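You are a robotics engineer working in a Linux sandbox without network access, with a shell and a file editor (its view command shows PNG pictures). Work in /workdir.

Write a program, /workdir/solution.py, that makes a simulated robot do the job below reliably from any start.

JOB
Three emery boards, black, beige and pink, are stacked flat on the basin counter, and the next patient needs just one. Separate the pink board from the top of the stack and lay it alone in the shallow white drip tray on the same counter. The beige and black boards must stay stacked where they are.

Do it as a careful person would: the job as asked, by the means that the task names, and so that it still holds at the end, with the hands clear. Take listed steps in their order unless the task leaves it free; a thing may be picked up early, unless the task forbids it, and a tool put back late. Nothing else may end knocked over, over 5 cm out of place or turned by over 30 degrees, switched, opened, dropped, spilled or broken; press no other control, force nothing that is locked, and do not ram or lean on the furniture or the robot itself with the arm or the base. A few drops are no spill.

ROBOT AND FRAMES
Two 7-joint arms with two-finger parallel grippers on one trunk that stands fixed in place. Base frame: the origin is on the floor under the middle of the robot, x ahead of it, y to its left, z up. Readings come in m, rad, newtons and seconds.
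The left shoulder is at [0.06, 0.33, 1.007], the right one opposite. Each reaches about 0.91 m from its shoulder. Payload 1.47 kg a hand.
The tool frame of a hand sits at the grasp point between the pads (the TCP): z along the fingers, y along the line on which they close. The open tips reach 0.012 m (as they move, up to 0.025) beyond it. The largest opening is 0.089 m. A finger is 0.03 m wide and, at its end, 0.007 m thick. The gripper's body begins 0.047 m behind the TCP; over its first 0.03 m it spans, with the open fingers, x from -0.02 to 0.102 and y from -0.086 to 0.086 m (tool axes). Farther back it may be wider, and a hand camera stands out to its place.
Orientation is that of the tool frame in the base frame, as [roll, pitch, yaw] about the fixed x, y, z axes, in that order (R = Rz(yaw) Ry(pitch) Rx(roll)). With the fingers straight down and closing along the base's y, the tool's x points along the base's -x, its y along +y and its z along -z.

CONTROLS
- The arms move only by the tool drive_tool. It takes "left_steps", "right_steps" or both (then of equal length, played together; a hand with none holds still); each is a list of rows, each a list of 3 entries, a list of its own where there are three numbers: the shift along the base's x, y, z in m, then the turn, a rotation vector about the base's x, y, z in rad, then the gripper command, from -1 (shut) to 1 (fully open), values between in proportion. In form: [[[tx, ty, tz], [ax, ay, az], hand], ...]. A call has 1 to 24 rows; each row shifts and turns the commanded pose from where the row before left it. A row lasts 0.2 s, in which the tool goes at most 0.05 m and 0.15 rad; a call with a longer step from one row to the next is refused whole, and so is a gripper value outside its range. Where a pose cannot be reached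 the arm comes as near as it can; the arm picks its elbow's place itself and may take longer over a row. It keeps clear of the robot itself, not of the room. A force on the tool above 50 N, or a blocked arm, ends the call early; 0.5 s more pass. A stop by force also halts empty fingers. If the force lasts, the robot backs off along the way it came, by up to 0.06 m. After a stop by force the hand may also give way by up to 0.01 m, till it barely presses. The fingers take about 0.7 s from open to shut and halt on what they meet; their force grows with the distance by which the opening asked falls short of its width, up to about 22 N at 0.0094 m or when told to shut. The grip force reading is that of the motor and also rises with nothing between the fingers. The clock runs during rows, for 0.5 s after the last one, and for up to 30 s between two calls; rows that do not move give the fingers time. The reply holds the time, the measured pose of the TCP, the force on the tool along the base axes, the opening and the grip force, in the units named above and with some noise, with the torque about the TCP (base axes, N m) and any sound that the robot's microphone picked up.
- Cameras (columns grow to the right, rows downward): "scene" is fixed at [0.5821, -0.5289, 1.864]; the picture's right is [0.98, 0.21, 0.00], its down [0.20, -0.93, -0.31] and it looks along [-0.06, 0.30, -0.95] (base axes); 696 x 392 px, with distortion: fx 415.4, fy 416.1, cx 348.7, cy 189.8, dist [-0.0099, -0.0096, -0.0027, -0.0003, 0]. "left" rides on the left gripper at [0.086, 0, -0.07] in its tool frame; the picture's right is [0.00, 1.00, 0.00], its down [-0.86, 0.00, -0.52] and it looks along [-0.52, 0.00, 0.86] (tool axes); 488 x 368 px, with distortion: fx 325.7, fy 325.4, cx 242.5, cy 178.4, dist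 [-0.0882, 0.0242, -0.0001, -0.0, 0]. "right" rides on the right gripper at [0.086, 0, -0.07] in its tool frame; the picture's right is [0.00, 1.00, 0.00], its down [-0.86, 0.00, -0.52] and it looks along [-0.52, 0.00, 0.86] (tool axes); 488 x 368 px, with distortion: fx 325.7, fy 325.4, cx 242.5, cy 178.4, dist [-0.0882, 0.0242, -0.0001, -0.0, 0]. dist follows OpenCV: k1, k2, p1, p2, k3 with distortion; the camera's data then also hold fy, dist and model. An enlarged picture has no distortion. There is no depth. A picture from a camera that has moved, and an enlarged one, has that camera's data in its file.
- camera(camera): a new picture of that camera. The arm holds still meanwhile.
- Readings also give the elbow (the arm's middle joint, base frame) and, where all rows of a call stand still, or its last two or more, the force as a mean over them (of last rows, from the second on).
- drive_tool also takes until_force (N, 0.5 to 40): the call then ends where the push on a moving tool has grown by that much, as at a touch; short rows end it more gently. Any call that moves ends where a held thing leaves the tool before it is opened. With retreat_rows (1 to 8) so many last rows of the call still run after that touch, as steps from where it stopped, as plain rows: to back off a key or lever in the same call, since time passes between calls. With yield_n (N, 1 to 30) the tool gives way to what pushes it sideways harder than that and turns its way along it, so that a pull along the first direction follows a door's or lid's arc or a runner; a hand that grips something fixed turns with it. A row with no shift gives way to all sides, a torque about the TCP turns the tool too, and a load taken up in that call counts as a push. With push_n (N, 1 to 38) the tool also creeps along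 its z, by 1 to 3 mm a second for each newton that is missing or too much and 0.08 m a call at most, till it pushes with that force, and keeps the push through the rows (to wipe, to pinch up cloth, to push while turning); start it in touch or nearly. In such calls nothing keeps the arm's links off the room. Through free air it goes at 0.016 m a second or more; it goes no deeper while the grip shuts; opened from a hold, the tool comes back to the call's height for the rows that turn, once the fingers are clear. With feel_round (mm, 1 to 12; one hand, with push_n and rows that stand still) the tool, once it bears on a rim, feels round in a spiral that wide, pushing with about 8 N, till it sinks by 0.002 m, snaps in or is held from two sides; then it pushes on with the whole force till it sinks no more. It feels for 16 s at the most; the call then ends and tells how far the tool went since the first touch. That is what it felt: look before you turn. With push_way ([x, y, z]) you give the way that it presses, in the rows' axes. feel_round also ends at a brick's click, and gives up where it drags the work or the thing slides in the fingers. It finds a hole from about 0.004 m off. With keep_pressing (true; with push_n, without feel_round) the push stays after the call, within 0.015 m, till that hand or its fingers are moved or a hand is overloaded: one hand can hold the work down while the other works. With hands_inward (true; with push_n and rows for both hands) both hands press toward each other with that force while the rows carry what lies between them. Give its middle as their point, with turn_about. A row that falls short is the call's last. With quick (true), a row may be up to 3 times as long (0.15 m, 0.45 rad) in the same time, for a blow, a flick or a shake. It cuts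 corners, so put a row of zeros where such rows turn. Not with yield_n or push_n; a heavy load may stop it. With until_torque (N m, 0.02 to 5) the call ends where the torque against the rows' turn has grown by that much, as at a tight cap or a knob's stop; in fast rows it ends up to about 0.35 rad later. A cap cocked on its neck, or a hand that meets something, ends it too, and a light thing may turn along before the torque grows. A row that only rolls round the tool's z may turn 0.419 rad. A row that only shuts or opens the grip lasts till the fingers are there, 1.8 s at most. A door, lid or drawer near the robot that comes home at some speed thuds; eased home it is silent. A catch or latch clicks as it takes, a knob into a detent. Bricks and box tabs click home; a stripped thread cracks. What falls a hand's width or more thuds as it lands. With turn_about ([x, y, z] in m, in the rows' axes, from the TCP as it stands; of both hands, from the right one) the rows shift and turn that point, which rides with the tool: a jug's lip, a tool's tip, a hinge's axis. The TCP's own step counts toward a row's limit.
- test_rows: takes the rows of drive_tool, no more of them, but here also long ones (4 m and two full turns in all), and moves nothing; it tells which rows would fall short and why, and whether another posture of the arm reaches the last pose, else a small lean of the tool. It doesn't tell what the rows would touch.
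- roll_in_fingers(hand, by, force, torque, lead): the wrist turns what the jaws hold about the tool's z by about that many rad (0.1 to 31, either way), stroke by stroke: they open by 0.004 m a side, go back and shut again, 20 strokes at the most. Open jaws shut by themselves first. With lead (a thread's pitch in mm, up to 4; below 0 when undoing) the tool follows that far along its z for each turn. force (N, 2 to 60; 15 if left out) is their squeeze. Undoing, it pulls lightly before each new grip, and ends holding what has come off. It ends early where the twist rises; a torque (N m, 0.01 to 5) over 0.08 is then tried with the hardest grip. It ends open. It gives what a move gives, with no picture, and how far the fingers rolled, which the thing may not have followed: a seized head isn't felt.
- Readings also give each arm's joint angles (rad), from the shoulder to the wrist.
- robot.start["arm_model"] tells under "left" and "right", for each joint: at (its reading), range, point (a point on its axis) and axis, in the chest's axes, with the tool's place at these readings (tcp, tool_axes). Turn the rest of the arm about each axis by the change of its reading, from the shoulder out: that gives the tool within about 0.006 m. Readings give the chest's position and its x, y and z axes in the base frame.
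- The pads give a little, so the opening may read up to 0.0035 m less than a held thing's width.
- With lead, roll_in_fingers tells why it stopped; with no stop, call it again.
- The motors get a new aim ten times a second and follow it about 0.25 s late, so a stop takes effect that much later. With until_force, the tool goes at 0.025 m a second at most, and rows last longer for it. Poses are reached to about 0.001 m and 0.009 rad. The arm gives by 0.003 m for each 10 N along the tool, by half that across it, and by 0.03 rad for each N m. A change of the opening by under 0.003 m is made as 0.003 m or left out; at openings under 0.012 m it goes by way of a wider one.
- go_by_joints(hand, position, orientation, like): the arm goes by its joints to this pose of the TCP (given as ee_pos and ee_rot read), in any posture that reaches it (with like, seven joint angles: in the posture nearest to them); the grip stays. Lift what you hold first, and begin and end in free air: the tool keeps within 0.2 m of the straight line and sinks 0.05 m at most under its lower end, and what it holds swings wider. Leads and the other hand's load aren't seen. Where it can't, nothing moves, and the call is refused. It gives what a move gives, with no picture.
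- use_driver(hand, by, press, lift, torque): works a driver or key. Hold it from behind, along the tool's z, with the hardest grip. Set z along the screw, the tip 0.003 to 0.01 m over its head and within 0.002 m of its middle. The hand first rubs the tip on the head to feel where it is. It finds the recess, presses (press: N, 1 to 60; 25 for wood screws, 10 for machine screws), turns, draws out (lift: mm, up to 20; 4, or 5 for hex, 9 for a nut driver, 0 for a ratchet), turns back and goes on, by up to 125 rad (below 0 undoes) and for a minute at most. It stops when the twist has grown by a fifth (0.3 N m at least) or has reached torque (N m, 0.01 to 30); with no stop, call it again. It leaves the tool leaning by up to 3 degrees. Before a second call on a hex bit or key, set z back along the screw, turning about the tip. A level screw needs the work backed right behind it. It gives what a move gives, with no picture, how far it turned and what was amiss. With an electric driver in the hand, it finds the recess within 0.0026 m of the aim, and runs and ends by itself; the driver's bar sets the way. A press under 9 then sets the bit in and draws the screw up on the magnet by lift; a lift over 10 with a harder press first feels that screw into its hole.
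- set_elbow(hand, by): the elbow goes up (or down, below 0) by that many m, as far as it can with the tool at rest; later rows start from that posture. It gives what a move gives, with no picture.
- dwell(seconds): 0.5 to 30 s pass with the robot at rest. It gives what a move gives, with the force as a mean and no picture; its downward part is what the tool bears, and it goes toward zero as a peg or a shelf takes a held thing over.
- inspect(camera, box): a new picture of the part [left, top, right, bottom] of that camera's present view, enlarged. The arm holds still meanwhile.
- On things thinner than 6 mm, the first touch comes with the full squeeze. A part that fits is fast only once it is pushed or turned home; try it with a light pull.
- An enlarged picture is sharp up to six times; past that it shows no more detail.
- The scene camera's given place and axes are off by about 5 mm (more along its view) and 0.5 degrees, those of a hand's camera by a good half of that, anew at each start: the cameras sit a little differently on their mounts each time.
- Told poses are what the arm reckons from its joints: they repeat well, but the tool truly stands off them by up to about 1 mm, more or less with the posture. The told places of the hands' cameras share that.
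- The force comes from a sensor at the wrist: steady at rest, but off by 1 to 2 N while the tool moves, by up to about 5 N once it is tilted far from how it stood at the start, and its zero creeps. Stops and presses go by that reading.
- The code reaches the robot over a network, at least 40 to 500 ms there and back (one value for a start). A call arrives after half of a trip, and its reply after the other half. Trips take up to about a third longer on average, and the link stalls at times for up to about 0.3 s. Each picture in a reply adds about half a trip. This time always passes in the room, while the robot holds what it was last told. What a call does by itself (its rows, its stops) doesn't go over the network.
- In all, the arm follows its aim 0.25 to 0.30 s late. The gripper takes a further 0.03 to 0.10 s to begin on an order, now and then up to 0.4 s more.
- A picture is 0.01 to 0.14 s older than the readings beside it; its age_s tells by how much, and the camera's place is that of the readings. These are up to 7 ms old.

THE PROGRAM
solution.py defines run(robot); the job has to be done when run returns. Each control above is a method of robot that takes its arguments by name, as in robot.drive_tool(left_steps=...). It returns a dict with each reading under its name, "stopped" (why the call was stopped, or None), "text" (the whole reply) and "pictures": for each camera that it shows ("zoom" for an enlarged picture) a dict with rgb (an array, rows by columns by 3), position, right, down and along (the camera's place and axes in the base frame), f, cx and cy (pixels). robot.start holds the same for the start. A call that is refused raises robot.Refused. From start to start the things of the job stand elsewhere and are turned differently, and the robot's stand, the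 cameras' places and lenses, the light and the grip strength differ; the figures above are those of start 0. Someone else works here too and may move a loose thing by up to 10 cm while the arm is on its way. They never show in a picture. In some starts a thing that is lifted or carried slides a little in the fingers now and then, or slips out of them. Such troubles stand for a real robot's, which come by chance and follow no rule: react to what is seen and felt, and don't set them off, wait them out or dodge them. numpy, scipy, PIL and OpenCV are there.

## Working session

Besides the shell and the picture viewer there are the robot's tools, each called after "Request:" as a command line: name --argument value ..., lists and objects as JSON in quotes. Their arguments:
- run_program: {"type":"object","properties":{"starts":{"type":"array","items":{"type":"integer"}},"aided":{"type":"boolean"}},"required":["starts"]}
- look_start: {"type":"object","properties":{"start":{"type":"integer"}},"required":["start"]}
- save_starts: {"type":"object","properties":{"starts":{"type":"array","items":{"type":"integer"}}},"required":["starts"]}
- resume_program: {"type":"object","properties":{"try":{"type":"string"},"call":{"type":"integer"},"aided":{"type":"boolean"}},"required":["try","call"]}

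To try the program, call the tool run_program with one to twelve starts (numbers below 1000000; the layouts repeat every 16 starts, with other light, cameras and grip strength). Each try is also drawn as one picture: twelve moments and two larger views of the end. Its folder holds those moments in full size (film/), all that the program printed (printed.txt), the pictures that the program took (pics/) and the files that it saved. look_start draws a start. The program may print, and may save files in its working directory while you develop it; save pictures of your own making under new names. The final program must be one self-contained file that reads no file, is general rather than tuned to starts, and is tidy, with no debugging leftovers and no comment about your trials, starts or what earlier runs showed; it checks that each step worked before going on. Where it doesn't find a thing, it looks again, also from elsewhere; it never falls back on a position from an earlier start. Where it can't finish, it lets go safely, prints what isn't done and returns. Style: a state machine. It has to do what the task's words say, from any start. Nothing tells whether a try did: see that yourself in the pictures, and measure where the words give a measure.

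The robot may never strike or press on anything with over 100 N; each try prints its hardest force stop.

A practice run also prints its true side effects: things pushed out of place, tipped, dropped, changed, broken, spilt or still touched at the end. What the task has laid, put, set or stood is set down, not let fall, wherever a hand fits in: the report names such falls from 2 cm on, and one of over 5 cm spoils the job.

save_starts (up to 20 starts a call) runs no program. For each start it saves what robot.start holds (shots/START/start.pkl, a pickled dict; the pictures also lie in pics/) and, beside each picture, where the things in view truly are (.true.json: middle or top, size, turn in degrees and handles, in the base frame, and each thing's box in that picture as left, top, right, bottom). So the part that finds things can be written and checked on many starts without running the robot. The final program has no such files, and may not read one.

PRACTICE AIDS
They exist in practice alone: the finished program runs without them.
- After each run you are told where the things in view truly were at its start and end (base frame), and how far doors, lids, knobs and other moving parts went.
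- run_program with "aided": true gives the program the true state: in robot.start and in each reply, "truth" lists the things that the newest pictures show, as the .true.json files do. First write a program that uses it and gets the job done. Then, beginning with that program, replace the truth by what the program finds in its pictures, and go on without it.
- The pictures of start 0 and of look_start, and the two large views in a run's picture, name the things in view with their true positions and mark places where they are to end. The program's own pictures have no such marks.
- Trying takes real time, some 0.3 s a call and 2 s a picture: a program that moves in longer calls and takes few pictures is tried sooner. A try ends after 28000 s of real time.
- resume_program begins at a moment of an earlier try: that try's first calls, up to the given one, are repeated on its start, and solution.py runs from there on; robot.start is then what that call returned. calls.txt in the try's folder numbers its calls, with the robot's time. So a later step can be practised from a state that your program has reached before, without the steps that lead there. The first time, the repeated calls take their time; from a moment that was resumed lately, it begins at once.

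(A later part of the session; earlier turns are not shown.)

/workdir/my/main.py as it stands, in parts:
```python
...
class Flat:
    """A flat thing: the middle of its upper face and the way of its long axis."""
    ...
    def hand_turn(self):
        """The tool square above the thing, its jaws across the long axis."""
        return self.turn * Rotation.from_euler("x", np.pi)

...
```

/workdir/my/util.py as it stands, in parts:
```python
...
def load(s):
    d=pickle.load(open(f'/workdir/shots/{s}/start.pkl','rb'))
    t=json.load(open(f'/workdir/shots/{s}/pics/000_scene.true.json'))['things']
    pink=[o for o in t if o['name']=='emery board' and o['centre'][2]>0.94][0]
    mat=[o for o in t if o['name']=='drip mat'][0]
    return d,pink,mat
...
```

View /workdir/my/sheet.png

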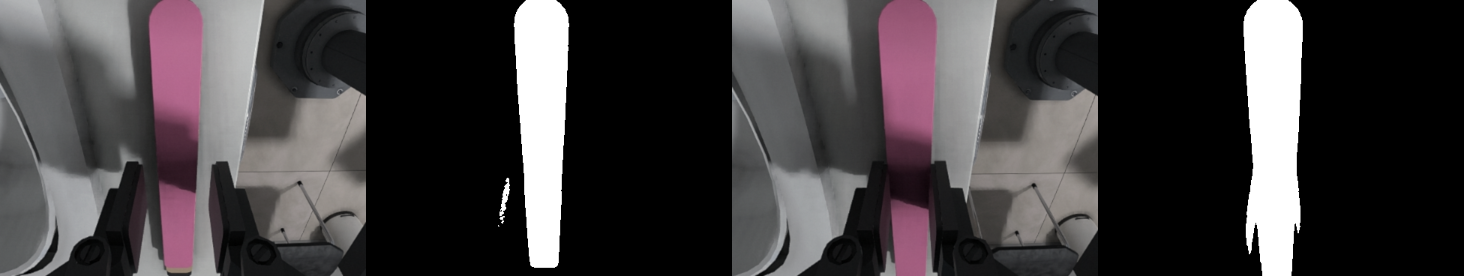

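```bash
cd /workdir/my; cat > kin.py <<'E'
from main import *
from util import load
np.set_printoptions(precision=3,suppress=True,linewidth=200)
M=load(0)[0]['arm_model']['right'];C=np.array([0,0,1.007])
def fk(q):
    R=np.eye(3);t=np.zeros(3);P=[];A=[]
    for a,p,ax,qq in zip(M['at'],M['point'],M['axis'],q):
        p=np.array(p);ax=np.array(ax)
        P.append(R@p+t+C);A.append(R@ax)
        r=Rotation.from_rotvec(ax*(qq-a)).as_matrix()
        t=t+R@(p-r@p);R=R@r
    return R@M['tcp']+t+C,R@np.array(M['tool_axes']).T,np.array(P),np.array(A)
def ik(q,p,Rg,like=None):
    q=np.array(q,float)
    for i in range(60 if like is not None else 8):
        x,R,P,A=fk(q);e=np.r_[p-x,Rotation.from_matrix(Rg@R.T).as_rotvec()]
        J=np.vstack([np.cross(A,x-P).T,A.T]);Ji=J.T@np.linalg.inv(J@J.T+1e-5*np.eye(6))
        d=Ji@e
        if like is not None:d+=0.5*(np.eye(7)-Ji@J)@(like-q)
        q+=d*min(1,0.3/max(1e-9,abs(d).max()))
    return q
def right_most(q):
    x,R,P,A=fk(q);side=-A[3]
    pts=[P[3]+(P[4]-P[3])*f+side*0.08 for f in np.linspace(0,1,8)]
    return min([p[1]-0.05 for p in pts if p[0]<0.39]+[0]),min(p[1]-0.05 for p in pts)
def jpath(a,b):
    Q=[a+(b-a)*f for f in np.linspace(0,1,21)];X=np.array([fk(q)[0] for q in Q])
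    return 'wall',np.min([right_most(q) for q in Q],0),'tcp min',X.min(0),'max',X.max(0)
def rows(q,p,yaw):
    x,R,_,_=fk(q);y0=np.arctan2(R[1,0],R[0,0]);y0=y0-2*np.pi if y0>1 else y0;w=[]
    for f in np.linspace(0,1,20):
        q=ik(q,x+(np.array(p)-x)*f,H(np.degrees(y0)*(1-f)+yaw*f));w.append(right_most(q))
    return q,np.min(w,0)
H=lambda d:Flat(0,np.radians(d)).hand_turn.as_matrix()
if __name__=='__main__':
    print('blocked in 6',rows([-0.476,0.447,1.08,1.7,-0.417,1.243,2.265],[0.5726,-0.335,0.975],-99))
    q,w=rows([-2.241,-0.819,2.161,1.14,0.656,1.489,1.606],[0.6596,-0.3716,0.9714],-90);print(q,w);q,w=rows(q,[0.7219,-0.4121,0.9724],-175);print(q,w,np.linalg.norm(fk(q)[2][4]-fk(q)[2][0]))
    W=np.array([-2.0,-0.8,1.95,1.3,0.75,1.6,1.5]);RP=np.array([-0.9,-0.9,0.55,1.95,0.45,2.0,1.9])
    rest=ik(RP,np.array([0.3,-0.28,1.19]),H(-120),RP);print('rest',rest,right_most(rest))
    for s in range(16):
        d,pink,mat=load(s);c=np.array(pink['centre']);q0=np.array(d['right_joint angles'])
        p=c+[0,-0.05,0.16];p[0]=min(p[0],0.62)
        q=ik(W,p,H(-90),W);print(s,'wall at',c[1]-0.385,'start',np.array(right_most(q0)),q,*jpath(q0,q))
        q,w=rows(q,c+[0,0,0.03],-90);t=mat['top']
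        q,w1=rows(q,[c[0],t[1]+0.04,0.972],-90)
        q,w2=rows(q,[min(t[0],0.71),t[1],0.972],max(-187,(mat['yaw']+90)%180-270));print('     ',q,w1,w2,round(np.linalg.norm(fk(q)[2][4]-fk(q)[2][0]),3))
        q,w3=rows(q,[min(t[0],0.66),t[1],1.07],max(-187,(mat['yaw']+90)%180-270));print('     ',w3,*jpath(q,rest))
E
python3 kin.py
```

```text
blocked in 6 (array([-0.988,  0.267,  1.079,  1.845, -0.254,  1.18 ,  1.903]), array([-0.517, -0.517]))
[-2.492 -0.699  2.076  1.396  0.609  1.397  1.155] [-0.397 -0.454]
[-2.816 -1.007  2.012  0.863  0.873  1.644  2.62 ] [-0.408 -0.475] 0.6317197135950282
rest [-0.853 -0.852  0.464  1.934  0.375  1.977  1.714] (np.float64(-0.36659160643718414), np.float64(-0.36659160643718414))
0 wall at -0.545 start [-0.481 -0.481] [-1.797 -0.572  1.581  1.46   0.575  1.659  1.412] wall [-0.481 -0.481] tcp min [ 0.376 -0.418  1.101] max [ 0.56  -0.21   1.183]
      [-2.417 -0.903  1.682  1.494  0.896  1.532  2.284] [-0.431 -0.475] [-0.431 -0.484] 0.555
      [-0.401 -0.487] wall [-0.402 -0.487] tcp min [ 0.3   -0.445  1.07 ] max [ 0.626 -0.277  1.194]
1 wall at -0.495 start [-0.425 -0.425] [-2.194 -0.715  1.889  1.035  0.69   1.782  1.53 ] wall [-0.425 -0.425] tcp min [ 0.43  -0.331  1.101] max [ 0.62  -0.16   1.173]
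      [-2.661 -1.033  1.832  1.     0.985  1.661  2.684] [-0.362 -0.42 ] [-0.37  -0.439] 0.62
      [-0.382 -0.439] wall [-0.382 -0.439] tcp min [ 0.3   -0.387  1.07 ] max [ 0.66  -0.265  1.2  ]
2 wall at -0.545 start [-0.552 -0.552] [-2.133 -0.649  1.818  1.194  0.635  1.728  1.43 ] wall [-0.552 -0.552] tcp min [ 0.277 -0.264  1.101] max [ 0.61  -0.122  1.291]
      [-2.757 -1.038  1.856  0.955  0.98   1.667  2.638] [-0.401 -0.459] [-0.401 -0.477] 0.624
      [-0.409 -0.477] wall [-0.409 -0.475] tcp min [ 0.3   -0.429  1.07 ] max [ 0.66  -0.27   1.201]
3 wall at -0.495 start [-0.377 -0.377] [-2.127 -0.687  1.856  1.107  0.668  1.758  1.524] wall [-0.377 -0.377] tcp min [ 0.343 -0.311  1.101] max [ 0.61 -0.16  1.22]
      [-2.454 -0.981  1.742  1.263  0.96   1.605  2.695] [-0.365 -0.409] [-0.365 -0.42 ] 0.59
      [-0.37  -0.423] wall [-0.37  -0.423] tcp min [ 0.3  -0.37  1.07] max [ 0.66  -0.262  1.2  ]
4 wall at -0.545 start [-0.515 -0.515] [-2.133 -0.649  1.818  1.194  0.635  1.728  1.43 ] wall [-0.515 -0.515] tcp min [ 0.385 -0.452  1.101] max [ 0.61 -0.21  1.17]
      [-2.751 -1.014  1.847  1.031  0.96   1.643  2.487] [-0.417 -0.481] [-0.417 -0.499] 0.617
      [-0.428 -0.499] wall [-0.428 -0.498] tcp min [ 0.3   -0.455  1.07 ] max [ 0.66  -0.271  1.202]
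5 wall at -0.495 start [-0.397 -0.397] [-2.194 -0.715  1.889  1.035  0.69   1.782  1.53 ] wall [-0.397 -0.397] tcp min [ 0.322 -0.333  1.097] max [ 0.62  -0.16   1.154]
      [-2.645 -1.034  1.826  1.006  0.988  1.661  2.729] [-0.358 -0.413] [-0.365 -0.432] 0.62
      [-0.377 -0.432] wall [-0.377 -0.432] tcp min [ 0.3   -0.379  1.07 ] max [ 0.66  -0.264  1.2  ]
6 wall at -0.495 start [-0.406 -0.406] [-1.795 -0.592  1.649  1.391  0.594  1.676  1.511] wall [-0.406 -0.406] tcp min [ 0.375 -0.321  1.101] max [ 0.56  -0.16   1.197]
      [-2.361 -0.957  1.687  1.393  0.948  1.579  2.685] [-0.383 -0.414] [-0.383 -0.419] 0.571
      [-0.367 -0.424] wall [-0.367 -0.424] tcp min [ 0.3   -0.372  1.07 ] max [ 0.654 -0.264  1.199]
7 wall at -0.545 start [-0.47 -0.47] [-2.198 -0.676  1.851  1.128  0.657  1.75   1.434] wall [-0.47 -0.47] tcp min [ 0.391 -0.404  1.101] max [ 0.62  -0.21   1.182]
      [-2.743 -1.045  1.837  0.96   0.995  1.672  2.744] [-0.383 -0.452] [-0.392 -0.471] 0.624
      [-0.404 -0.471] wall [-0.404 -0.469] tcp min [ 0.3   -0.424  1.07 ] max [ 0.66  -0.269  1.201]
8 wall at -0.545 start [-0.445 -0.445] [-1.797 -0.572  1.581  1.46   0.575  1.659  1.412] wall [-0.445 -0.445] tcp min [ 0.341 -0.376  1.101] max [ 0.56  -0.21   1.183]
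      [-2.482 -0.956  1.693  1.388  0.945  1.578  2.571] [-0.428 -0.472] [-0.428 -0.478] 0.572
      [-0.405 -0.481] wall [-0.405 -0.481] tcp min [ 0.3   -0.441  1.07 ] max [ 0.646 -0.273  1.199]
9 wall at -0.495 start [-0.459 -0.459] [-1.795 -0.592  1.649  1.391  0.594  1.676  1.511] wall [-0.459 -0.459] tcp min [ 0.414 -0.376  1.101] max [ 0.56  -0.16   1.148]
      [-2.38  -0.953  1.691  1.394  0.943  1.576  2.651] [-0.39  -0.423] [-0.39  -0.429] 0.571
      [-0.373 -0.433] wall [-0.373 -0.433] tcp min [ 0.3   -0.383  1.07 ] max [ 0.653 -0.266  1.199]
10 wall at -0.545 start [-0.45 -0.45] [-2.133 -0.649  1.818  1.194  0.635  1.728  1.43 ] wall [-0.45 -0.45] tcp min [ 0.329 -0.387  1.101] max [ 0.61  -0.21   1.149]
      [-2.513 -0.958  1.751  1.296  0.936  1.586  2.491] [-0.394 -0.45 ] [-0.394 -0.462] 0.585
      [-0.401 -0.465] wall [-0.401 -0.465] tcp min [ 0.3   -0.418  1.07 ] max [ 0.66  -0.269  1.201]
11 wall at -0.545 start [-0.419 -0.419] [-2.133 -0.649  1.818  1.194  0.635  1.728  1.43 ] wall [-0.419 -0.419] tcp min [ 0.348 -0.354  1.101] max [ 0.61  -0.21   1.222]
      [-2.725 -1.013  1.837  1.047  0.963  1.642  2.531] [-0.411 -0.473] [-0.411 -0.489] 0.615
      [-0.42  -0.489] wall [-0.42  -0.489] tcp min [ 0.3   -0.445  1.07 ] max [ 0.66  -0.271  1.202]
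12 wall at -0.545 start [-0.466 -0.466] [-2.133 -0.649  1.818  1.194  0.635  1.728  1.43 ] wall [-0.466 -0.466] tcp min [ 0.311 -0.408  1.101] max [ 0.61  -0.21   1.219]
      [-2.522 -0.965  1.744  1.291  0.944  1.592  2.553] [-0.397 -0.453] [-0.397 -0.465] 0.586
      [-0.403 -0.468] wall [-0.403 -0.468] tcp min [ 0.3   -0.422  1.07 ] max [ 0.66  -0.269  1.201]
13 wall at -0.495 start [-0.528 -0.528] [-2.127 -0.687  1.856  1.107  0.668  1.758  1.524] wall [-0.528 -0.528] tcp min [ 0.43  -0.466  1.101] max [ 0.61  -0.16   1.188]
      [-2.584 -0.999  1.776  1.17   0.969  1.625  2.678] [-0.389 -0.443] [-0.389 -0.455] 0.602
      [-0.395 -0.457] wall [-0.395 -0.457] tcp min [ 0.3  -0.41  1.07] max [ 0.66  -0.267  1.201]
14 wall at -0.495 start [-0.396 -0.396] [-2.127 -0.687  1.856  1.107  0.668  1.758  1.524] wall [-0.396 -0.396] tcp min [ 0.322 -0.333  1.098] max [ 0.61  -0.16   1.155]
      [-2.629 -1.013  1.809  1.087  0.973  1.64   2.666] [-0.385 -0.437] [-0.385 -0.451] 0.611
      [-0.391 -0.452] wall [-0.391 -0.452] tcp min [ 0.3   -0.403  1.07 ] max [ 0.66  -0.267  1.2  ]
15 wall at -0.495 start [-0.382 -0.382] [-2.194 -0.715  1.889  1.035  0.69   1.782  1.53 ] wall [-0.382 -0.382] tcp min [ 0.342 -0.311  1.101] max [ 0.62  -0.16   1.189]
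      [-2.722 -1.041  1.836  0.972  0.991  1.669  2.702] [-0.378 -0.444] [-0.386 -0.463] 0.623
      [-0.399 -0.463] wall [-0.399 -0.462] tcp min [ 0.3   -0.415  1.07 ] max [ 0.66  -0.268  1.201]
```

```bash
cd /workdir/my && cat main.py
```

```text
"""Take the pink emery board off its stack and lay it alone in the drip tray.

The right hand feels the height of the pink board's face, pinches its long
edges less deeply than the board is thick, carries it low over the counter and
sets it down in the tray. The class Job is the state machine.
"""
from dataclasses import dataclass

import cv2
import numpy as np
from scipy import fft, ndimage, optimize
from scipy.spatial.transform import Rotation

# The things, in m.
BOARD_LENGTH, BOARD_WIDTH, BOARD_THICKNESS = 0.17, 0.02, 0.0044
TRAY_LENGTH, TRAY_WIDTH, TRAY_CORNER = 0.26, 0.178, 0.028
TRAY_RIM_WIDTH, TRAY_RIM_HEIGHT, TRAY_FLOOR = 0.011, 0.008, 0.004

# The hand, in m.
TIP_REACH = 0.025       # fingertips beyond the TCP at small openings
FEEL_OPENING = 0.012    # both tips come down on the board's face
STRADDLE_OPENING = 0.032
PINCH_OPENING = 0.015
FULL_OPENING = 0.089
PINCH_DEPTH = 0.0038    # tips below the board's face, short of the next board
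CARRY_HEIGHT = 0.0165   # board's underside above the counter

EASY_YAW = np.radians(-100)     # middle of the half turn that the right wrist works in
TRAY_SCORE = 0.68               # least match that counts as the tray
MOST_SETBACKS = 12

UP = np.array([0.0, 0.0, 1.0])


# ---------------------------------------------------------------- geometry

def direction(yaw):
    return np.array([np.cos(yaw), np.sin(yaw), 0.0])


def nearest_half_turn(yaw, reference):
    """The angle of the same line that lies nearest to the reference."""
    return reference + (yaw - reference + np.pi / 2) % np.pi - np.pi / 2


def outline_distance(s, t, length, width, radius):
    """Signed distance from a rounded rectangle, positive outside."""
    a = np.abs(s) - length / 2 + radius
    b = np.abs(t) - width / 2 + radius
    outside = np.hypot(np.maximum(a, 0), np.maximum(b, 0))
    return outside + np.minimum(np.maximum(a, b), 0) - radius


@dataclass
class Flat:
    """A flat thing: the middle of its upper face and the way of its long axis."""
    middle: np.ndarray
    yaw: float
    pitch: float = 0.0

    @property
    def turn(self):
        return Rotation.from_euler("ZY", [self.yaw, self.pitch])

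    @property
    def hand_turn(self):
        """The tool square above the thing, its jaws across the long axis."""
        return self.turn * Rotation.from_euler("x", np.pi)

    def to_base(self, points):
        return np.asarray(points) @ self.turn.as_matrix().T + self.middle

    def from_base(self, points):
        return (np.asarray(points) - self.middle) @ self.turn.as_matrix()


def room_in_tray(board, tray):
    """Least distance from the board's corners to the inner side of the rim."""
    corners = [[s * BOARD_LENGTH / 2, t * BOARD_WIDTH / 2, 0] for s in (-1, 1) for t in (-1, 1)]
    s, t, _ = tray.from_base(board.to_base(corners)).T
    return -outline_distance(s, t, TRAY_LENGTH, TRAY_WIDTH, TRAY_CORNER).max() - TRAY_RIM_WIDTH


# ---------------------------------------------------------------- seeing

class View:
    """A white-balanced picture with its camera model."""

    def __init__(self, picture, shift=0.0):
        rgb = np.asarray(picture["rgb"], np.float32)
        self.grey = rgb.mean(axis=2)
        bright = self.grey >= max(np.median(self.grey), 1.0)
        self.rgb = rgb / np.median(rgb[bright] / self.grey[bright, None], axis=0)
        self.place = np.asarray(picture["position"], float) + shift
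        self.axes = np.array([picture["right"], picture["down"], picture["along"]], float)
        self.lens = np.array([[picture["f"], 0, picture["cx"]],
                              [0, picture.get("fy", picture["f"]), picture["cy"]],
                              [0, 0, 1]], float)
        self.dist = np.asarray(picture.get("dist", np.zeros(5)), float)

    def rays(self, pixels):
        pixels = np.asarray(pixels, float).reshape(-1, 1, 2)
        flat = cv2.undistortPoints(pixels, self.lens, self.dist).reshape(-1, 2)
        return flat @ self.axes[:2] + self.axes[2]

    def on_level(self, rays, z):
        return self.place + rays * (z - self.place[2]) / rays[..., 2:]

    def sample(self, image, points):
        """The image's values where the points appear; NaN outside the picture."""
        x, y, z = np.moveaxis((points - self.place) @ self.axes.T, -1, 0)
        x, y = x / np.maximum(z, 1e-3), y / np.maximum(z, 1e-3)
        k1, k2, p1, p2, k3 = self.dist
        r = x * x + y * y
        gain = 1 + r * (k1 + r * (k2 + r * k3))
        u = x * gain + 2 * p1 * x * y + p2 * (r + 2 * x * x)
        v = y * gain + 2 * p2 * x * y + p1 * (r + 2 * y * y)
        columns = np.where((z > 0) & (r < 1.6), u * self.lens[0, 0] + self.lens[0, 2], -1)
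        rows = v * self.lens[1, 1] + self.lens[1, 2]
        return ndimage.map_coordinates(image, [rows, columns], order=1, cval=np.nan)

    def pink(self):
        red, green, blue = cv2.split(cv2.GaussianBlur(self.rgb, (0, 0), 0.8))
        return (red + blue - 2 * green > 0.11 * (red + green + blue + 50)) & (red > 1.1 * green)

    def beige(self):
        red, green, blue = cv2.split(cv2.GaussianBlur(self.rgb, (0, 0), 0.8))
        total = red + green + blue + 50
        return (red - blue > 0.06 * total) & (green - blue > 0.03 * total)

    def black(self):
        return cv2.GaussianBlur(self.grey, (0, 0), 0.8) < 0.35 * np.percentile(self.grey, 80)

    def outlines(self, mask):
        """Rays to the outline of each patch, largest first, without the picture's border."""
        contours, _ = cv2.findContours(mask.astype(np.uint8), cv2.RETR_EXTERNAL, cv2.CHAIN_APPROX_NONE)
        last = np.array(mask.shape[::-1]) - 1
        for contour in sorted(contours, key=cv2.contourArea, reverse=True):
            pixels = contour[:, 0]
            pixels = pixels[((pixels > 0) & (pixels < last)).all(axis=1)]
            if cv2.contourArea(contour) > 100 and len(pixels) > 30:
                rays = self.rays(pixels)
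                if rays[:, 2].max() < -0.1:
                    yield rays


def level_box(view, rays, z):
    """Pose, length and width of the box round an outline that lies at height z."""
    points = view.on_level(rays, z)[:, :2].astype(np.float32)
    (x, y), sides, degrees = cv2.minAreaRect(points)
    yaw = np.radians(degrees if sides[0] > sides[1] else degrees + 90)
    return Flat(np.array([x, y, z]), nearest_half_turn(yaw, EASY_YAW)), max(sides), min(sides)


def fit_board(view, rays, guess, height_doubt):
    """Fit a board of the known size to an outline; None if it does not match."""
    def misfit(p):
        board = Flat(p[:3], p[3], p[4])
        eye, local = board.from_base(view.place), rays @ board.turn.as_matrix()
        depth = -eye[2] / local[:, 2]
        s, t, _ = (eye + local * depth[:, None]).T
        radius = np.clip(np.where(s > 0, p[6], p[7]), 0, BOARD_WIDTH / 2)
        gap = outline_distance(s, t, BOARD_LENGTH, BOARD_WIDTH, radius)
        return gap * view.lens[0, 0] / depth - p[5]

    def cost(p):
        pixels = misfit(p)
        softened = np.sign(pixels) * np.sqrt(np.log1p(pixels ** 2))
        return np.concatenate([softened * np.sqrt(300 / len(rays)), (p - start) / doubt])

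    # Middle, yaw, pitch, the colour's bleed in pixels and the two ends' radii.
    start = np.array([*guess.middle, guess.yaw, guess.pitch, 0.0, 0.006, 0.006])
    doubt = np.array([0.03, 0.03, height_doubt, 0.2, 0.05, 0.7, 0.004, 0.004])
    best = optimize.least_squares(cost, start, x_scale=doubt, max_nfev=150).x
    if np.mean(np.abs(misfit(best)) < 2.0) < 0.75 or abs(best[5]) > 2.5:
        return None
    return Flat(best[:3], best[3], best[4])


def find_board(view, mask, z=None):
    """A board of the mask's colour in full view. Without z, its size gives its height."""
    for rays in view.outlines(mask):
        level = z
        if z is None:
            level = view.place[2] - BOARD_LENGTH / level_box(view, rays, view.place[2] - 1)[1]
        guess, length, width = level_box(view, rays, level)
        pixel = np.linalg.norm(guess.middle - view.place) / view.lens[0, 0]
        if abs(length - BOARD_LENGTH) < 0.02 and abs(width - BOARD_WIDTH) < 0.004 + 4 * pixel:
            board = fit_board(view, rays, guess, 0.03 if z is None else 0.003)
            if board:
                return board
    return None


def track_board(view, expected):
    """The pink board close by the hand, where its ends may be out of view."""
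    for rays in view.outlines(view.pink()):
        seen = level_box(view, rays, expected.middle[2])[0]
        guess = Flat(seen.middle, nearest_half_turn(seen.yaw, expected.yaw))
        return fit_board(view, rays, expected, 0.005) or fit_board(view, rays, guess, 0.005)
    return None


def edge_field(view, grid):
    """The slope of brightness on a level grid as x + iy, its length squashed to below 1."""
    plan = view.sample(np.log(cv2.GaussianBlur(view.grey, (0, 0), 0.6) + 10), grid)
    slope = (ndimage.gaussian_filter(plan, 0.8, order=(1, 0))
             + 1j * ndimage.gaussian_filter(plan, 0.8, order=(0, 1)))
    seen = np.isfinite(slope)
    slope[~seen] = 0
    grain = np.percentile(np.abs(slope[seen]), 35) if seen.any() else 1.0
    return slope / np.hypot(np.abs(slope), 2 * grain + 0.002)


def find_tray(views, around, span):
    """Best match for the tray's bright lip within span of a point at its height, and the score."""
    cell = 0.002
    count = fft.next_fast_len(int(2 * (span + TRAY_LENGTH * 0.65) / cell))
    steps = (np.arange(count) - count // 2) * cell
    x, y = np.meshgrid(steps, steps, indexing="ij")
    grid = around + np.stack([x, y, np.zeros_like(x)], axis=-1)
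    spectrum = fft.fft2(sum(edge_field(view, grid) for view in views))
    in_range = np.hypot(x, y) <= span
    best, best_score = None, -1.0
    for yaw in np.radians(np.arange(0, 180, 2)):
        s, t = x * np.cos(yaw) + y * np.sin(yaw), y * np.cos(yaw) - x * np.sin(yaw)
        gap = outline_distance(s, t, TRAY_LENGTH, TRAY_WIDTH, TRAY_CORNER)
        dx, dy = np.gradient(gap, cell)
        inside, edge, outside = (np.exp(-((gap - at) / 0.0025) ** 2) for at in (-0.006, 0, 0.007))
        pattern = ((inside + outside) / 2 - edge) * (dx + 1j * dy) / edge.sum()
        score = fft.ifft2(spectrum * np.conj(fft.fft2(fft.ifftshift(pattern)))).real * in_range
        peak = np.unravel_index(score.argmax(), score.shape)
        if score[peak] > best_score:
            best, best_score = Flat(grid[peak], yaw), score[peak]
    return best, best_score


def jaw_offset(view, position, turn, opening):
    """How far along the tool's y the gap between the fingertips seems to be off the TCP."""
    cell = 0.0002
    across = np.arange(-0.04, 0.04, cell)
    x, y = np.meshgrid(np.linspace(-0.008, 0.008, 17), across, indexing="ij")
    tips = np.stack([x, y, np.full_like(x, TIP_REACH)], axis=-1)
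    profile = view.sample(view.grey, tips @ turn.as_matrix().T + position).mean(axis=0)
    dark = np.percentile(profile, 10) + 5
    rise = ndimage.gaussian_filter1d(np.log(np.clip(profile, dark, 2.5 * dark)), 2.0, order=1)
    offset, half = np.meshgrid(np.arange(-0.008, 0.008, cell), opening / 2 + np.arange(-5, 6) * cell)
    score = np.minimum(np.interp(offset - half, across, rise), -np.interp(offset + half, across, rise))
    return offset.flat[score.argmax()] if score.max() > 0.02 else None


def cover(view, mask, board, margin):
    """Area of a colour on and round a board's place, in board faces."""
    cell = 0.001
    s, t = np.meshgrid(*(np.arange(-side / 2 - margin, side / 2 + margin, cell)
                         for side in (BOARD_LENGTH, BOARD_WIDTH)))
    points = board.to_base(np.stack([s, t, np.zeros_like(s)], axis=-1))
    return np.nansum(view.sample(mask.astype(float), points)) * cell ** 2 / (BOARD_LENGTH * BOARD_WIDTH)


# ---------------------------------------------------------------- moving

class Setback(Exception):
    """A step did not work."""


class Hand:
    def __init__(self, robot, side):
        self.robot, self.side, self.reading = robot, side, robot.start
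        self.asked_opening = self.opening

    @property
    def position(self):
        return np.array(self.reading[f"{self.side}_ee_pos"])

    @property
    def turn(self):
        return Rotation.from_euler("xyz", self.reading[f"{self.side}_ee_rot"])

    @property
    def opening(self):
        return self.reading[f"{self.side}_opening"]

    @property
    def holds_board(self):
        return abs(self.opening - BOARD_WIDTH) < 0.003 and self.reading[f"{self.side}_finger_force"] > 5

    def drive(self, shift, twist, count, **options):
        """Play equal rows; False if they were cut short."""
        grip = float(np.clip(2 * self.asked_opening / FULL_OPENING - 1, -1, 1))
        rows = [[list(map(float, shift)), list(map(float, twist)), grip]] * count
        for first in range(0, count, 24):
            self.reading = self.robot.drive_tool(**{f"{self.side}_steps": rows[first:first + 24]}, **options)
            if self.reading["stopped"]:
                return False
        return True

    def set_opening(self, opening):
        self.asked_opening = opening
        self.drive(np.zeros(3), np.zeros(3), 3)

    def try_move(self, position, turn=None, step=0.035, turn_step=0.13, **options):
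        shift = position - self.position
        twist = np.zeros(3) if turn is None else (turn * self.turn.inv()).as_rotvec()
        count = int(max(np.linalg.norm(shift) / step, np.linalg.norm(twist) / turn_step)) + 1
        return self.drive(shift / count, twist / count, count, **options)

    def move(self, position, turn=None, **options):
        """Go through free air."""
        if not self.try_move(position, turn, **options):
            raise Setback(self.reading["stopped"])
        if np.linalg.norm(position - self.position) > 0.01:
            raise Setback("the hand fell short of its aim")

    def feel_down(self, distance):
        """Sink slowly; True if the hand or what it holds touched something."""
        return not self.try_move(self.position - distance * UP, step=0.0012, until_force=2.5)


# ---------------------------------------------------------------- the job

class Job:
    """Each state does one step, checks it and returns the next state."""

    def __init__(self, robot):
        self.robot = robot
        self.hand = Hand(robot, "right")
        self.rest = self.hand.position, self.hand.turn
        self.board = None           # the pink board as last seen or felt
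        self.stack = None           # where it lay on the other two
        self.tray = None
        self.counter_z = None
        self.scene_sighting = None  # the scene view and the board as found in it
        self.scene_shift = np.zeros(3)
        self.camera_offset = 0.0    # the hand camera's error along the closing line
        self.laid = self.stack_checked = False

    def run(self):
        state, setbacks = self.make_room, 0
        while state:
            try:
                state = state()
            except (Setback, self.robot.Refused) as trouble:
                print(f"{state.__name__}: {trouble}")
                setbacks += 1
                if state == self.give_up:
                    break
                state = self.recover if setbacks < MOST_SETBACKS else self.give_up
        if not self.laid:
            print("Not done: the pink board was not seen to lie in the drip tray.")
        elif not self.stack_checked:
            print("Not done: the beige and black boards were not seen stacked in their place.")
        else:
            print("Done: the pink board lies alone in the drip tray, the other two are still stacked.")

    # States

    def make_room(self):
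        left = Hand(self.robot, "left")
        x, y, z = left.position
        if y < 0.2:
            left.move(np.array([min(x, 0.35), 0.25, z]))
        return self.survey

    def survey(self):
        scene = self.look("scene")
        z = None if self.counter_z is None else self.counter_z + TRAY_FLOOR + BOARD_THICKNESS
        board = find_board(scene, scene.pink(), z)
        self.scene_sighting = (scene, board) if board else None
        self.board = board or self.search(lambda view: find_board(view, view.pink(), z), "pink board")
        self.laid = False
        if self.counter_z is not None:
            self.tray = self.see_tray([scene]) or self.search(lambda view: self.see_tray([view]), "tray")
            self.laid = room_in_tray(self.board, self.tray) > 0.004
        return self.check_stack if self.laid else self.approach

    def approach(self):
        for height in (0.18, 0.1):
            view = self.look_down_on(self.board, height)
            board = find_board(view, view.pink())
            if not board:
                raise Setback("the pink board is not in full view below the hand")
            self.board = board
        return self.line_up

    def line_up(self):
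        self.hand.set_opening(STRADDLE_OPENING)
        self.hand.move(self.board.to_base([0.01, 0, TIP_REACH + 0.02]), self.board.hand_turn, step=0.015)
        picture = self.robot.camera(camera="right")["pictures"]["right"]
        offset = jaw_offset(View(picture), self.hand.position, self.hand.turn, self.hand.opening)
        if offset is not None:
            self.camera_offset = offset
        view = self.hand_view(picture)
        self.board = self.confirm_board(view, self.board, 0.015)
        self.on_stack = cover(view, view.beige(), self.board, 0.015) > 0.015
        return self.feel_height

    def feel_height(self):
        self.hand.set_opening(FEEL_OPENING)
        self.hand.move(self.board.to_base([0, 0, TIP_REACH + 0.012]), self.board.hand_turn, step=0.005)
        if not self.hand.feel_down(0.02):
            raise Setback("the fingertips did not meet the board")
        self.board.middle[2] = self.hand.position[2] - TIP_REACH
        self.hand.move(self.hand.position + 0.006 * UP, step=0.003)
        if self.counter_z is None:
            self.counter_z = self.board.middle[2] - BOARD_THICKNESS * (3 if self.on_stack else 1)
            self.align_scene_camera()
        return self.pinch

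    def pinch(self):
        hand, felt_z = self.hand, self.board.middle[2]
        hand.set_opening(STRADDLE_OPENING)
        self.board = self.confirm_board(self.look("right"), self.board, 0.008)
        self.board.middle[2] = felt_z
        aim = self.board.to_base([0, 0, TIP_REACH - PINCH_DEPTH])
        hand.move(aim + 0.008 * UP, self.board.hand_turn)
        for _ in range(4):
            free = hand.try_move(aim, self.board.hand_turn, step=0.0015, until_force=2.5)
            if not free or abs(hand.position[2] - aim[2]) < 0.0005:
                break
        if abs(hand.position[2] - aim[2]) > 0.0012:
            raise Setback("the fingers did not get down beside the board")
        hand.set_opening(PINCH_OPENING)
        if not hand.holds_board:
            raise Setback("the fingers did not close on the board")
        if self.stack is None and self.on_stack:
            self.stack = self.board
        return self.lift

    def lift(self):
        self.hand.move(self.at_carry_height(self.hand.position), step=0.002)
        self.held_board()
        return self.draw_off

    def draw_off(self):
        """Move along the stack toward the tray, which keeps the board over the counter."""
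        self.tray = self.see_tray([self.look("scene")])
        if not self.tray:
            raise Setback("the tray is not in view")
        if self.stack:
            way = direction(self.stack.yaw)
            length = (self.tray.middle - self.hand.position) @ way - 0.04
            if length > 0:
                self.hand.move(self.at_carry_height(self.hand.position + length * way), step=0.012)
                self.held_board()
        return self.carry

    def carry(self):
        for _ in range(4):
            yaw = nearest_half_turn(self.tray.yaw, np.radians(-140))
            goal = Flat(self.tray.middle, max(yaw, np.radians(-175)))
            self.hand.move(self.at_carry_height(goal.middle), goal.hand_turn, step=0.012, turn_step=0.08)
            self.held_board()
            tray, score = find_tray([self.look("scene"), self.look("right")], self.tray.middle, 0.13)
            print("over tray", tray, score)
            if score < TRAY_SCORE or np.linalg.norm(tray.middle - self.tray.middle) < 0.012:
                return self.lay
            self.tray = tray
        raise Setback("the tray does not stay in place")

    def lay(self):
        if not self.hand.feel_down(CARRY_HEIGHT + 0.004):
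            raise Setback("the board did not meet the tray's floor")
        self.let_go()
        return self.survey

    def check_stack(self):
        if self.stack:
            view = self.look_down_on(self.stack, 0.14)
            beige = find_board(view, view.beige(), self.stack.middle[2] - BOARD_THICKNESS)
            if beige:
                along, across, _ = self.stack.from_base(beige.middle)
                print("stack", along, across, cover(view, view.black(), beige, 0.02))
                self.stack_checked = (abs(along) < 0.035 and abs(across) < 0.01
                                      and cover(view, view.black(), beige, 0.02) < 0.6)
            self.hand.move(*self.rest)
        return None

    def recover(self):
        self.hand.set_opening(self.hand.asked_opening)
        if self.hand.holds_board:
            self.hand.feel_down(CARRY_HEIGHT + 0.01)
        self.let_go()
        return self.survey

    def give_up(self):
        self.recover()
        return None

    # Helpers

    def hand_view(self, picture):
        return View(picture, self.hand.turn.apply([0, -self.camera_offset, 0]))

    def look(self, camera):
        picture = self.robot.camera(camera=camera)["pictures"][camera]
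        return View(picture, self.scene_shift) if camera == "scene" else self.hand_view(picture)

    def look_down_on(self, board, height):
        level = Flat(board.middle, board.yaw)
        self.hand.asked_opening = FULL_OPENING
        self.hand.move(level.to_base([0.3 * height, 0, height]), level.hand_turn)
        return self.look("right")

    def search(self, find, name):
        """Look over the counter with the hand's camera, from several places."""
        self.hand.asked_opening = FULL_OPENING
        for x, y in ((0.5, -0.33), (0.5, -0.15), (0.5, 0.0), (0.62, 0.0), (0.62, -0.15), (0.62, -0.33)):
            place = Flat(np.array([x, y, self.rest[0][2]]), np.radians(-160))
            self.hand.move(place.middle, place.hand_turn)
            found = find(self.look("right"))
            if found:
                return found
        raise Setback(f"the {name} was not found")

    def see_tray(self, views):
        around = np.array([*self.board.middle[:2], self.counter_z + TRAY_RIM_HEIGHT])
        tray, score = find_tray(views, around, 0.45)
        print("tray", tray, score)
        return tray if score > TRAY_SCORE else None

    def align_scene_camera(self):
        """Take out the scene camera's mounting error, unless the board was moved meanwhile."""
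        if self.scene_sighting:
            scene, board = self.scene_sighting
            shift = self.board.middle - scene.on_level(board.middle - scene.place, self.board.middle[2])
            if np.linalg.norm(shift) < 0.025:
                self.scene_shift = shift

    def confirm_board(self, view, expected, tolerance):
        board = track_board(view, expected)
        if not board or np.linalg.norm((board.middle - expected.middle)[:2]) > tolerance:
            raise Setback("the pink board is not where it should be")
        return board

    def held_board(self):
        if not self.hand.holds_board:
            raise Setback("the board has slipped out of the fingers")
        yaw, pitch, _ = self.hand.turn.as_euler("ZYX")
        expected = Flat(self.hand.position + self.hand.turn.apply([0, 0, TIP_REACH - PINCH_DEPTH]), yaw, pitch)
        return self.confirm_board(self.look("right"), expected, 0.03)

    def at_carry_height(self, point):
        z = self.counter_z + CARRY_HEIGHT + BOARD_THICKNESS + TIP_REACH - PINCH_DEPTH
        return np.array([point[0], point[1], z])

    def let_go(self):
        hand = self.hand
        hand.set_opening(max(hand.asked_opening, STRADDLE_OPENING))
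        rise = np.clip(self.rest[0][2] - hand.position[2], 0, 0.14)
        hand.move(hand.position + rise * UP, step=0.02)
        hand.move(*self.rest)


def run(robot):
    Job(robot).run()
```

```bash
cd /workdir/my && cat dev_tail.py && cat kin.py && cat util.py && cat sheet.py && ls /workdir/runs
```

```text
# ---- dev logger
import pickle
np.set_printoptions(precision=4, suppress=True)
Flat.__repr__=lambda s:'F(%s y%.1f p%.1f)'%(s.middle,np.degrees(s.yaw),np.degrees(s.pitch))
def _spy(name):
    f=globals()[name]
    def g(*a,**k):
        r=f(*a,**k);print('     ',name,r);return r
    globals()[name]=g
for _n in ('find_board','track_board','jaw_offset','cover','room_in_tray'): _spy(_n)
class Spy:
    def __init__(s,r): s.r=r;s.start=r.start;s.Refused=r.Refused;s.log=[];s.last=r.start;s.n=0
    def state(s):
        import sys
        f=sys._getframe();n=''
        while f and f.f_code.co_name!='run': n=f.f_code.co_name;f=f.f_back
        return n
    def drive_tool(s,**k):
        k=HOOK(s,k)
        r=s.last=s.r.drive_tool(**k);s.n+=1
        print(s.n,s.state(),r['time_s'],r['right_ee_pos'],np.round(np.degrees(r['right_ee_rot']),1),'F',r['right_force'],'o',r['right_opening'],r['right_finger_force'],'el',r['right_elbow'][1],'j7',r['right_joint angles'][6],(r['stopped'] or '')[:100])
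        return r
    def camera(s,camera):
        r=s.r.camera(camera=camera);s.n+=1
        s.log.append((s.state(),camera,r,s.last))
        print(s.n,s.state(),'PIC',camera,[(o['name'][:4],o.get('centre'),o['yaw'],o.get('tilt')) for o in r.get('truth',[]) if o['name'] in('emery board','drip tray')])
        return r
    def __getattr__(s,n): s.n+=1;return getattr(s.r,n)
def HOOK(s,k): return k
def run(robot):
    s=Spy(robot)
    try: Job(s).run()
    finally: pickle.dump(s.log,open('log.pkl','wb'));print('.'*1+'\n'+' '*2200)
from main import *
from util import load
np.set_printoptions(precision=3,suppress=True,linewidth=200)
M=load(0)[0]['arm_model']['right'];C=np.array([0,0,1.007])
def fk(q):
    R=np.eye(3);t=np.zeros(3);P=[];A=[]
    for a,p,ax,qq in zip(M['at'],M['point'],M['axis'],q):
        p=np.array(p);ax=np.array(ax)
        P.append(R@p+t+C);A.append(R@ax)
        r=Rotation.from_rotvec(ax*(qq-a)).as_matrix()
        t=t+R@(p-r@p);R=R@r
    return R@M['tcp']+t+C,R@np.array(M['tool_axes']).T,np.array(P),np.array(A)
def ik(q,p,Rg,like=None):
    q=np.array(q,float)
    for i in range(60 if like is not None else 8):
        x,R,P,A=fk(q);e=np.r_[p-x,Rotation.from_matrix(Rg@R.T).as_rotvec()]
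        J=np.vstack([np.cross(A,x-P).T,A.T]);Ji=J.T@np.linalg.inv(J@J.T+1e-5*np.eye(6))
        d=Ji@e
        if like is not None:d+=0.5*(np.eye(7)-Ji@J)@(like-q)
        q+=d*min(1,0.3/max(1e-9,abs(d).max()))
    return q
def right_most(q):
    x,R,P,A=fk(q);side=-A[3]
    pts=[P[3]+(P[4]-P[3])*f+side*0.08 for f in np.linspace(0,1,8)]
    return min([p[1]-0.05 for p in pts if p[0]<0.39]+[0]),min(p[1]-0.05 for p in pts)
def jpath(a,b):
    Q=[a+(b-a)*f for f in np.linspace(0,1,21)];X=np.array([fk(q)[0] for q in Q])
    return 'wall',np.min([right_most(q) for q in Q],0),'tcp min',X.min(0),'max',X.max(0)
def rows(q,p,yaw):
    x,R,_,_=fk(q);y0=np.arctan2(R[1,0],R[0,0]);y0=y0-2*np.pi if y0>1 else y0;w=[]
    for f in np.linspace(0,1,20):
        q=ik(q,x+(np.array(p)-x)*f,H(np.degrees(y0)*(1-f)+yaw*f));w.append(right_most(q))
    return q,np.min(w,0)
H=lambda d:Flat(0,np.radians(d)).hand_turn.as_matrix()
if __name__=='__main__':
    print('blocked in 6',rows([-0.476,0.447,1.08,1.7,-0.417,1.243,2.265],[0.5726,-0.335,0.975],-99))
    q,w=rows([-2.241,-0.819,2.161,1.14,0.656,1.489,1.606],[0.6596,-0.3716,0.9714],-90);print(q,w);q,w=rows(q,[0.7219,-0.4121,0.9724],-175);print(q,w,np.linalg.norm(fk(q)[2][4]-fk(q)[2][0]))
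    W=np.array([-2.0,-0.8,1.95,1.3,0.75,1.6,1.5]);RP=np.array([-0.9,-0.9,0.55,1.95,0.45,2.0,1.9])
    rest=ik(RP,np.array([0.3,-0.28,1.19]),H(-120),RP);print('rest',rest,right_most(rest))
    for s in range(16):
        d,pink,mat=load(s);c=np.array(pink['centre']);q0=np.array(d['right_joint angles'])
        p=c+[0,-0.05,0.16];p[0]=min(p[0],0.62)
        q=ik(W,p,H(-90),W);print(s,'wall at',c[1]-0.385,'start',np.array(right_most(q0)),q,*jpath(q0,q))
        q,w=rows(q,c+[0,0,0.03],-90);t=mat['top']
        q,w1=rows(q,[c[0],t[1]+0.04,0.972],-90)
        q,w2=rows(q,[min(t[0],0.71),t[1],0.972],max(-187,(mat['yaw']+90)%180-270));print('     ',q,w1,w2,round(np.linalg.norm(fk(q)[2][4]-fk(q)[2][0]),3))
        q,w3=rows(q,[min(t[0],0.66),t[1],1.07],max(-187,(mat['yaw']+90)%180-270));print('     ',w3,*jpath(q,rest))
import pickle,json,cv2,numpy as np
def load(s):
    d=pickle.load(open(f'/workdir/shots/{s}/start.pkl','rb'))
    t=json.load(open(f'/workdir/shots/{s}/pics/000_scene.true.json'))['things']
    pink=[o for o in t if o['name']=='emery board' and o['centre'][2]>0.94][0]
    mat=[o for o in t if o['name']=='drip mat'][0]
    return d,pink,mat
def project(p,P):
    d=np.asarray(P,float)-p['position']
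    z=d@p['along'];x=d@p['right']/z;y=d@p['down']/z
    k1,k2,p1,p2,k3=p.get('dist',np.zeros(5))
    r=x*x+y*y;g=1+r*(k1+r*(k2+r*k3))
    u=x*g+2*p1*x*y+p2*(r+2*x*x);v=y*g+p1*(r+2*y*y)+2*p2*x*y
    return np.stack([p['f']*u+p['cx'],p.get('fy',p['f'])*v+p['cy']],-1)
def ray(p,uv):
    K=np.array([[p['f'],0,p['cx']],[0,p.get('fy',p['f']),p['cy']],[0,0,1]])
    n=cv2.undistortPoints(np.array(uv,float).reshape(-1,1,2),K,np.array(p.get('dist',np.zeros(5)),float)).reshape(-1,2)
    return n[:,:1]*p['right']+n[:,1:]*p['down']+p['along']
def ortho(p,x0,x1,y0,y1,z,res):
    X,Y=np.meshgrid(np.arange(x0,x1,res),np.arange(y1,y0,-res))
    uv=project(p,np.stack([X,Y,np.full_like(X,z)],-1)).astype(np.float32)
    return cv2.remap(p['rgb'],uv[...,0],uv[...,1],cv2.INTER_CUBIC)
def tri(obs):
    A=np.zeros((3,3));b=np.zeros(3)
    for s,cam,uv in obs:
        d,pink,mat=load(s);p=d['pictures'][cam]
        off=np.array([pink['centre'][0]-0.56,pink['centre'][1]+0.16,0])
        r=ray(p,uv)[0];r/=np.linalg.norm(r);M=np.eye(3)-np.outer(r,r)
        A+=M;b+=M@(p['position']-off)
    return np.linalg.solve(A,b)
import sys,glob,cv2,numpy as np
fs=sorted(glob.glob(f'/workdir/runs/{sys.argv[1]}*/pics/*.png'))[3:]
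if len(sys.argv)>2: fs=fs[int(sys.argv[2]):int(sys.argv[3])]
ims=[]
for f in fs:
    im=cv2.imread(f);s=min(488/im.shape[1],368/im.shape[0]);im=cv2.resize(im,None,fx=s,fy=s)
    o=np.zeros((368,488,3),np.uint8);o[:im.shape[0],:im.shape[1]]=im
    cv2.putText(o,f.split('/')[-1][:-4],(5,20),0,0.6,(0,255,255),2);ims.append(o)
while len(ims)%4: ims.append(np.zeros_like(ims[0]))
o=np.vstack([np.hstack(ims[i:i+4]) for i in range(0,len(ims),4)])
cv2.imwrite('/workdir/my/sheet.png',cv2.resize(o,None,fx=.8,fy=.8,interpolation=cv2.INTER_AREA))
002_start0
003_start0
004_start3
004_start6
007_start1
007_start3
007_start6
007_start8
008_start13
008_start15
008_start2
008_start6
```

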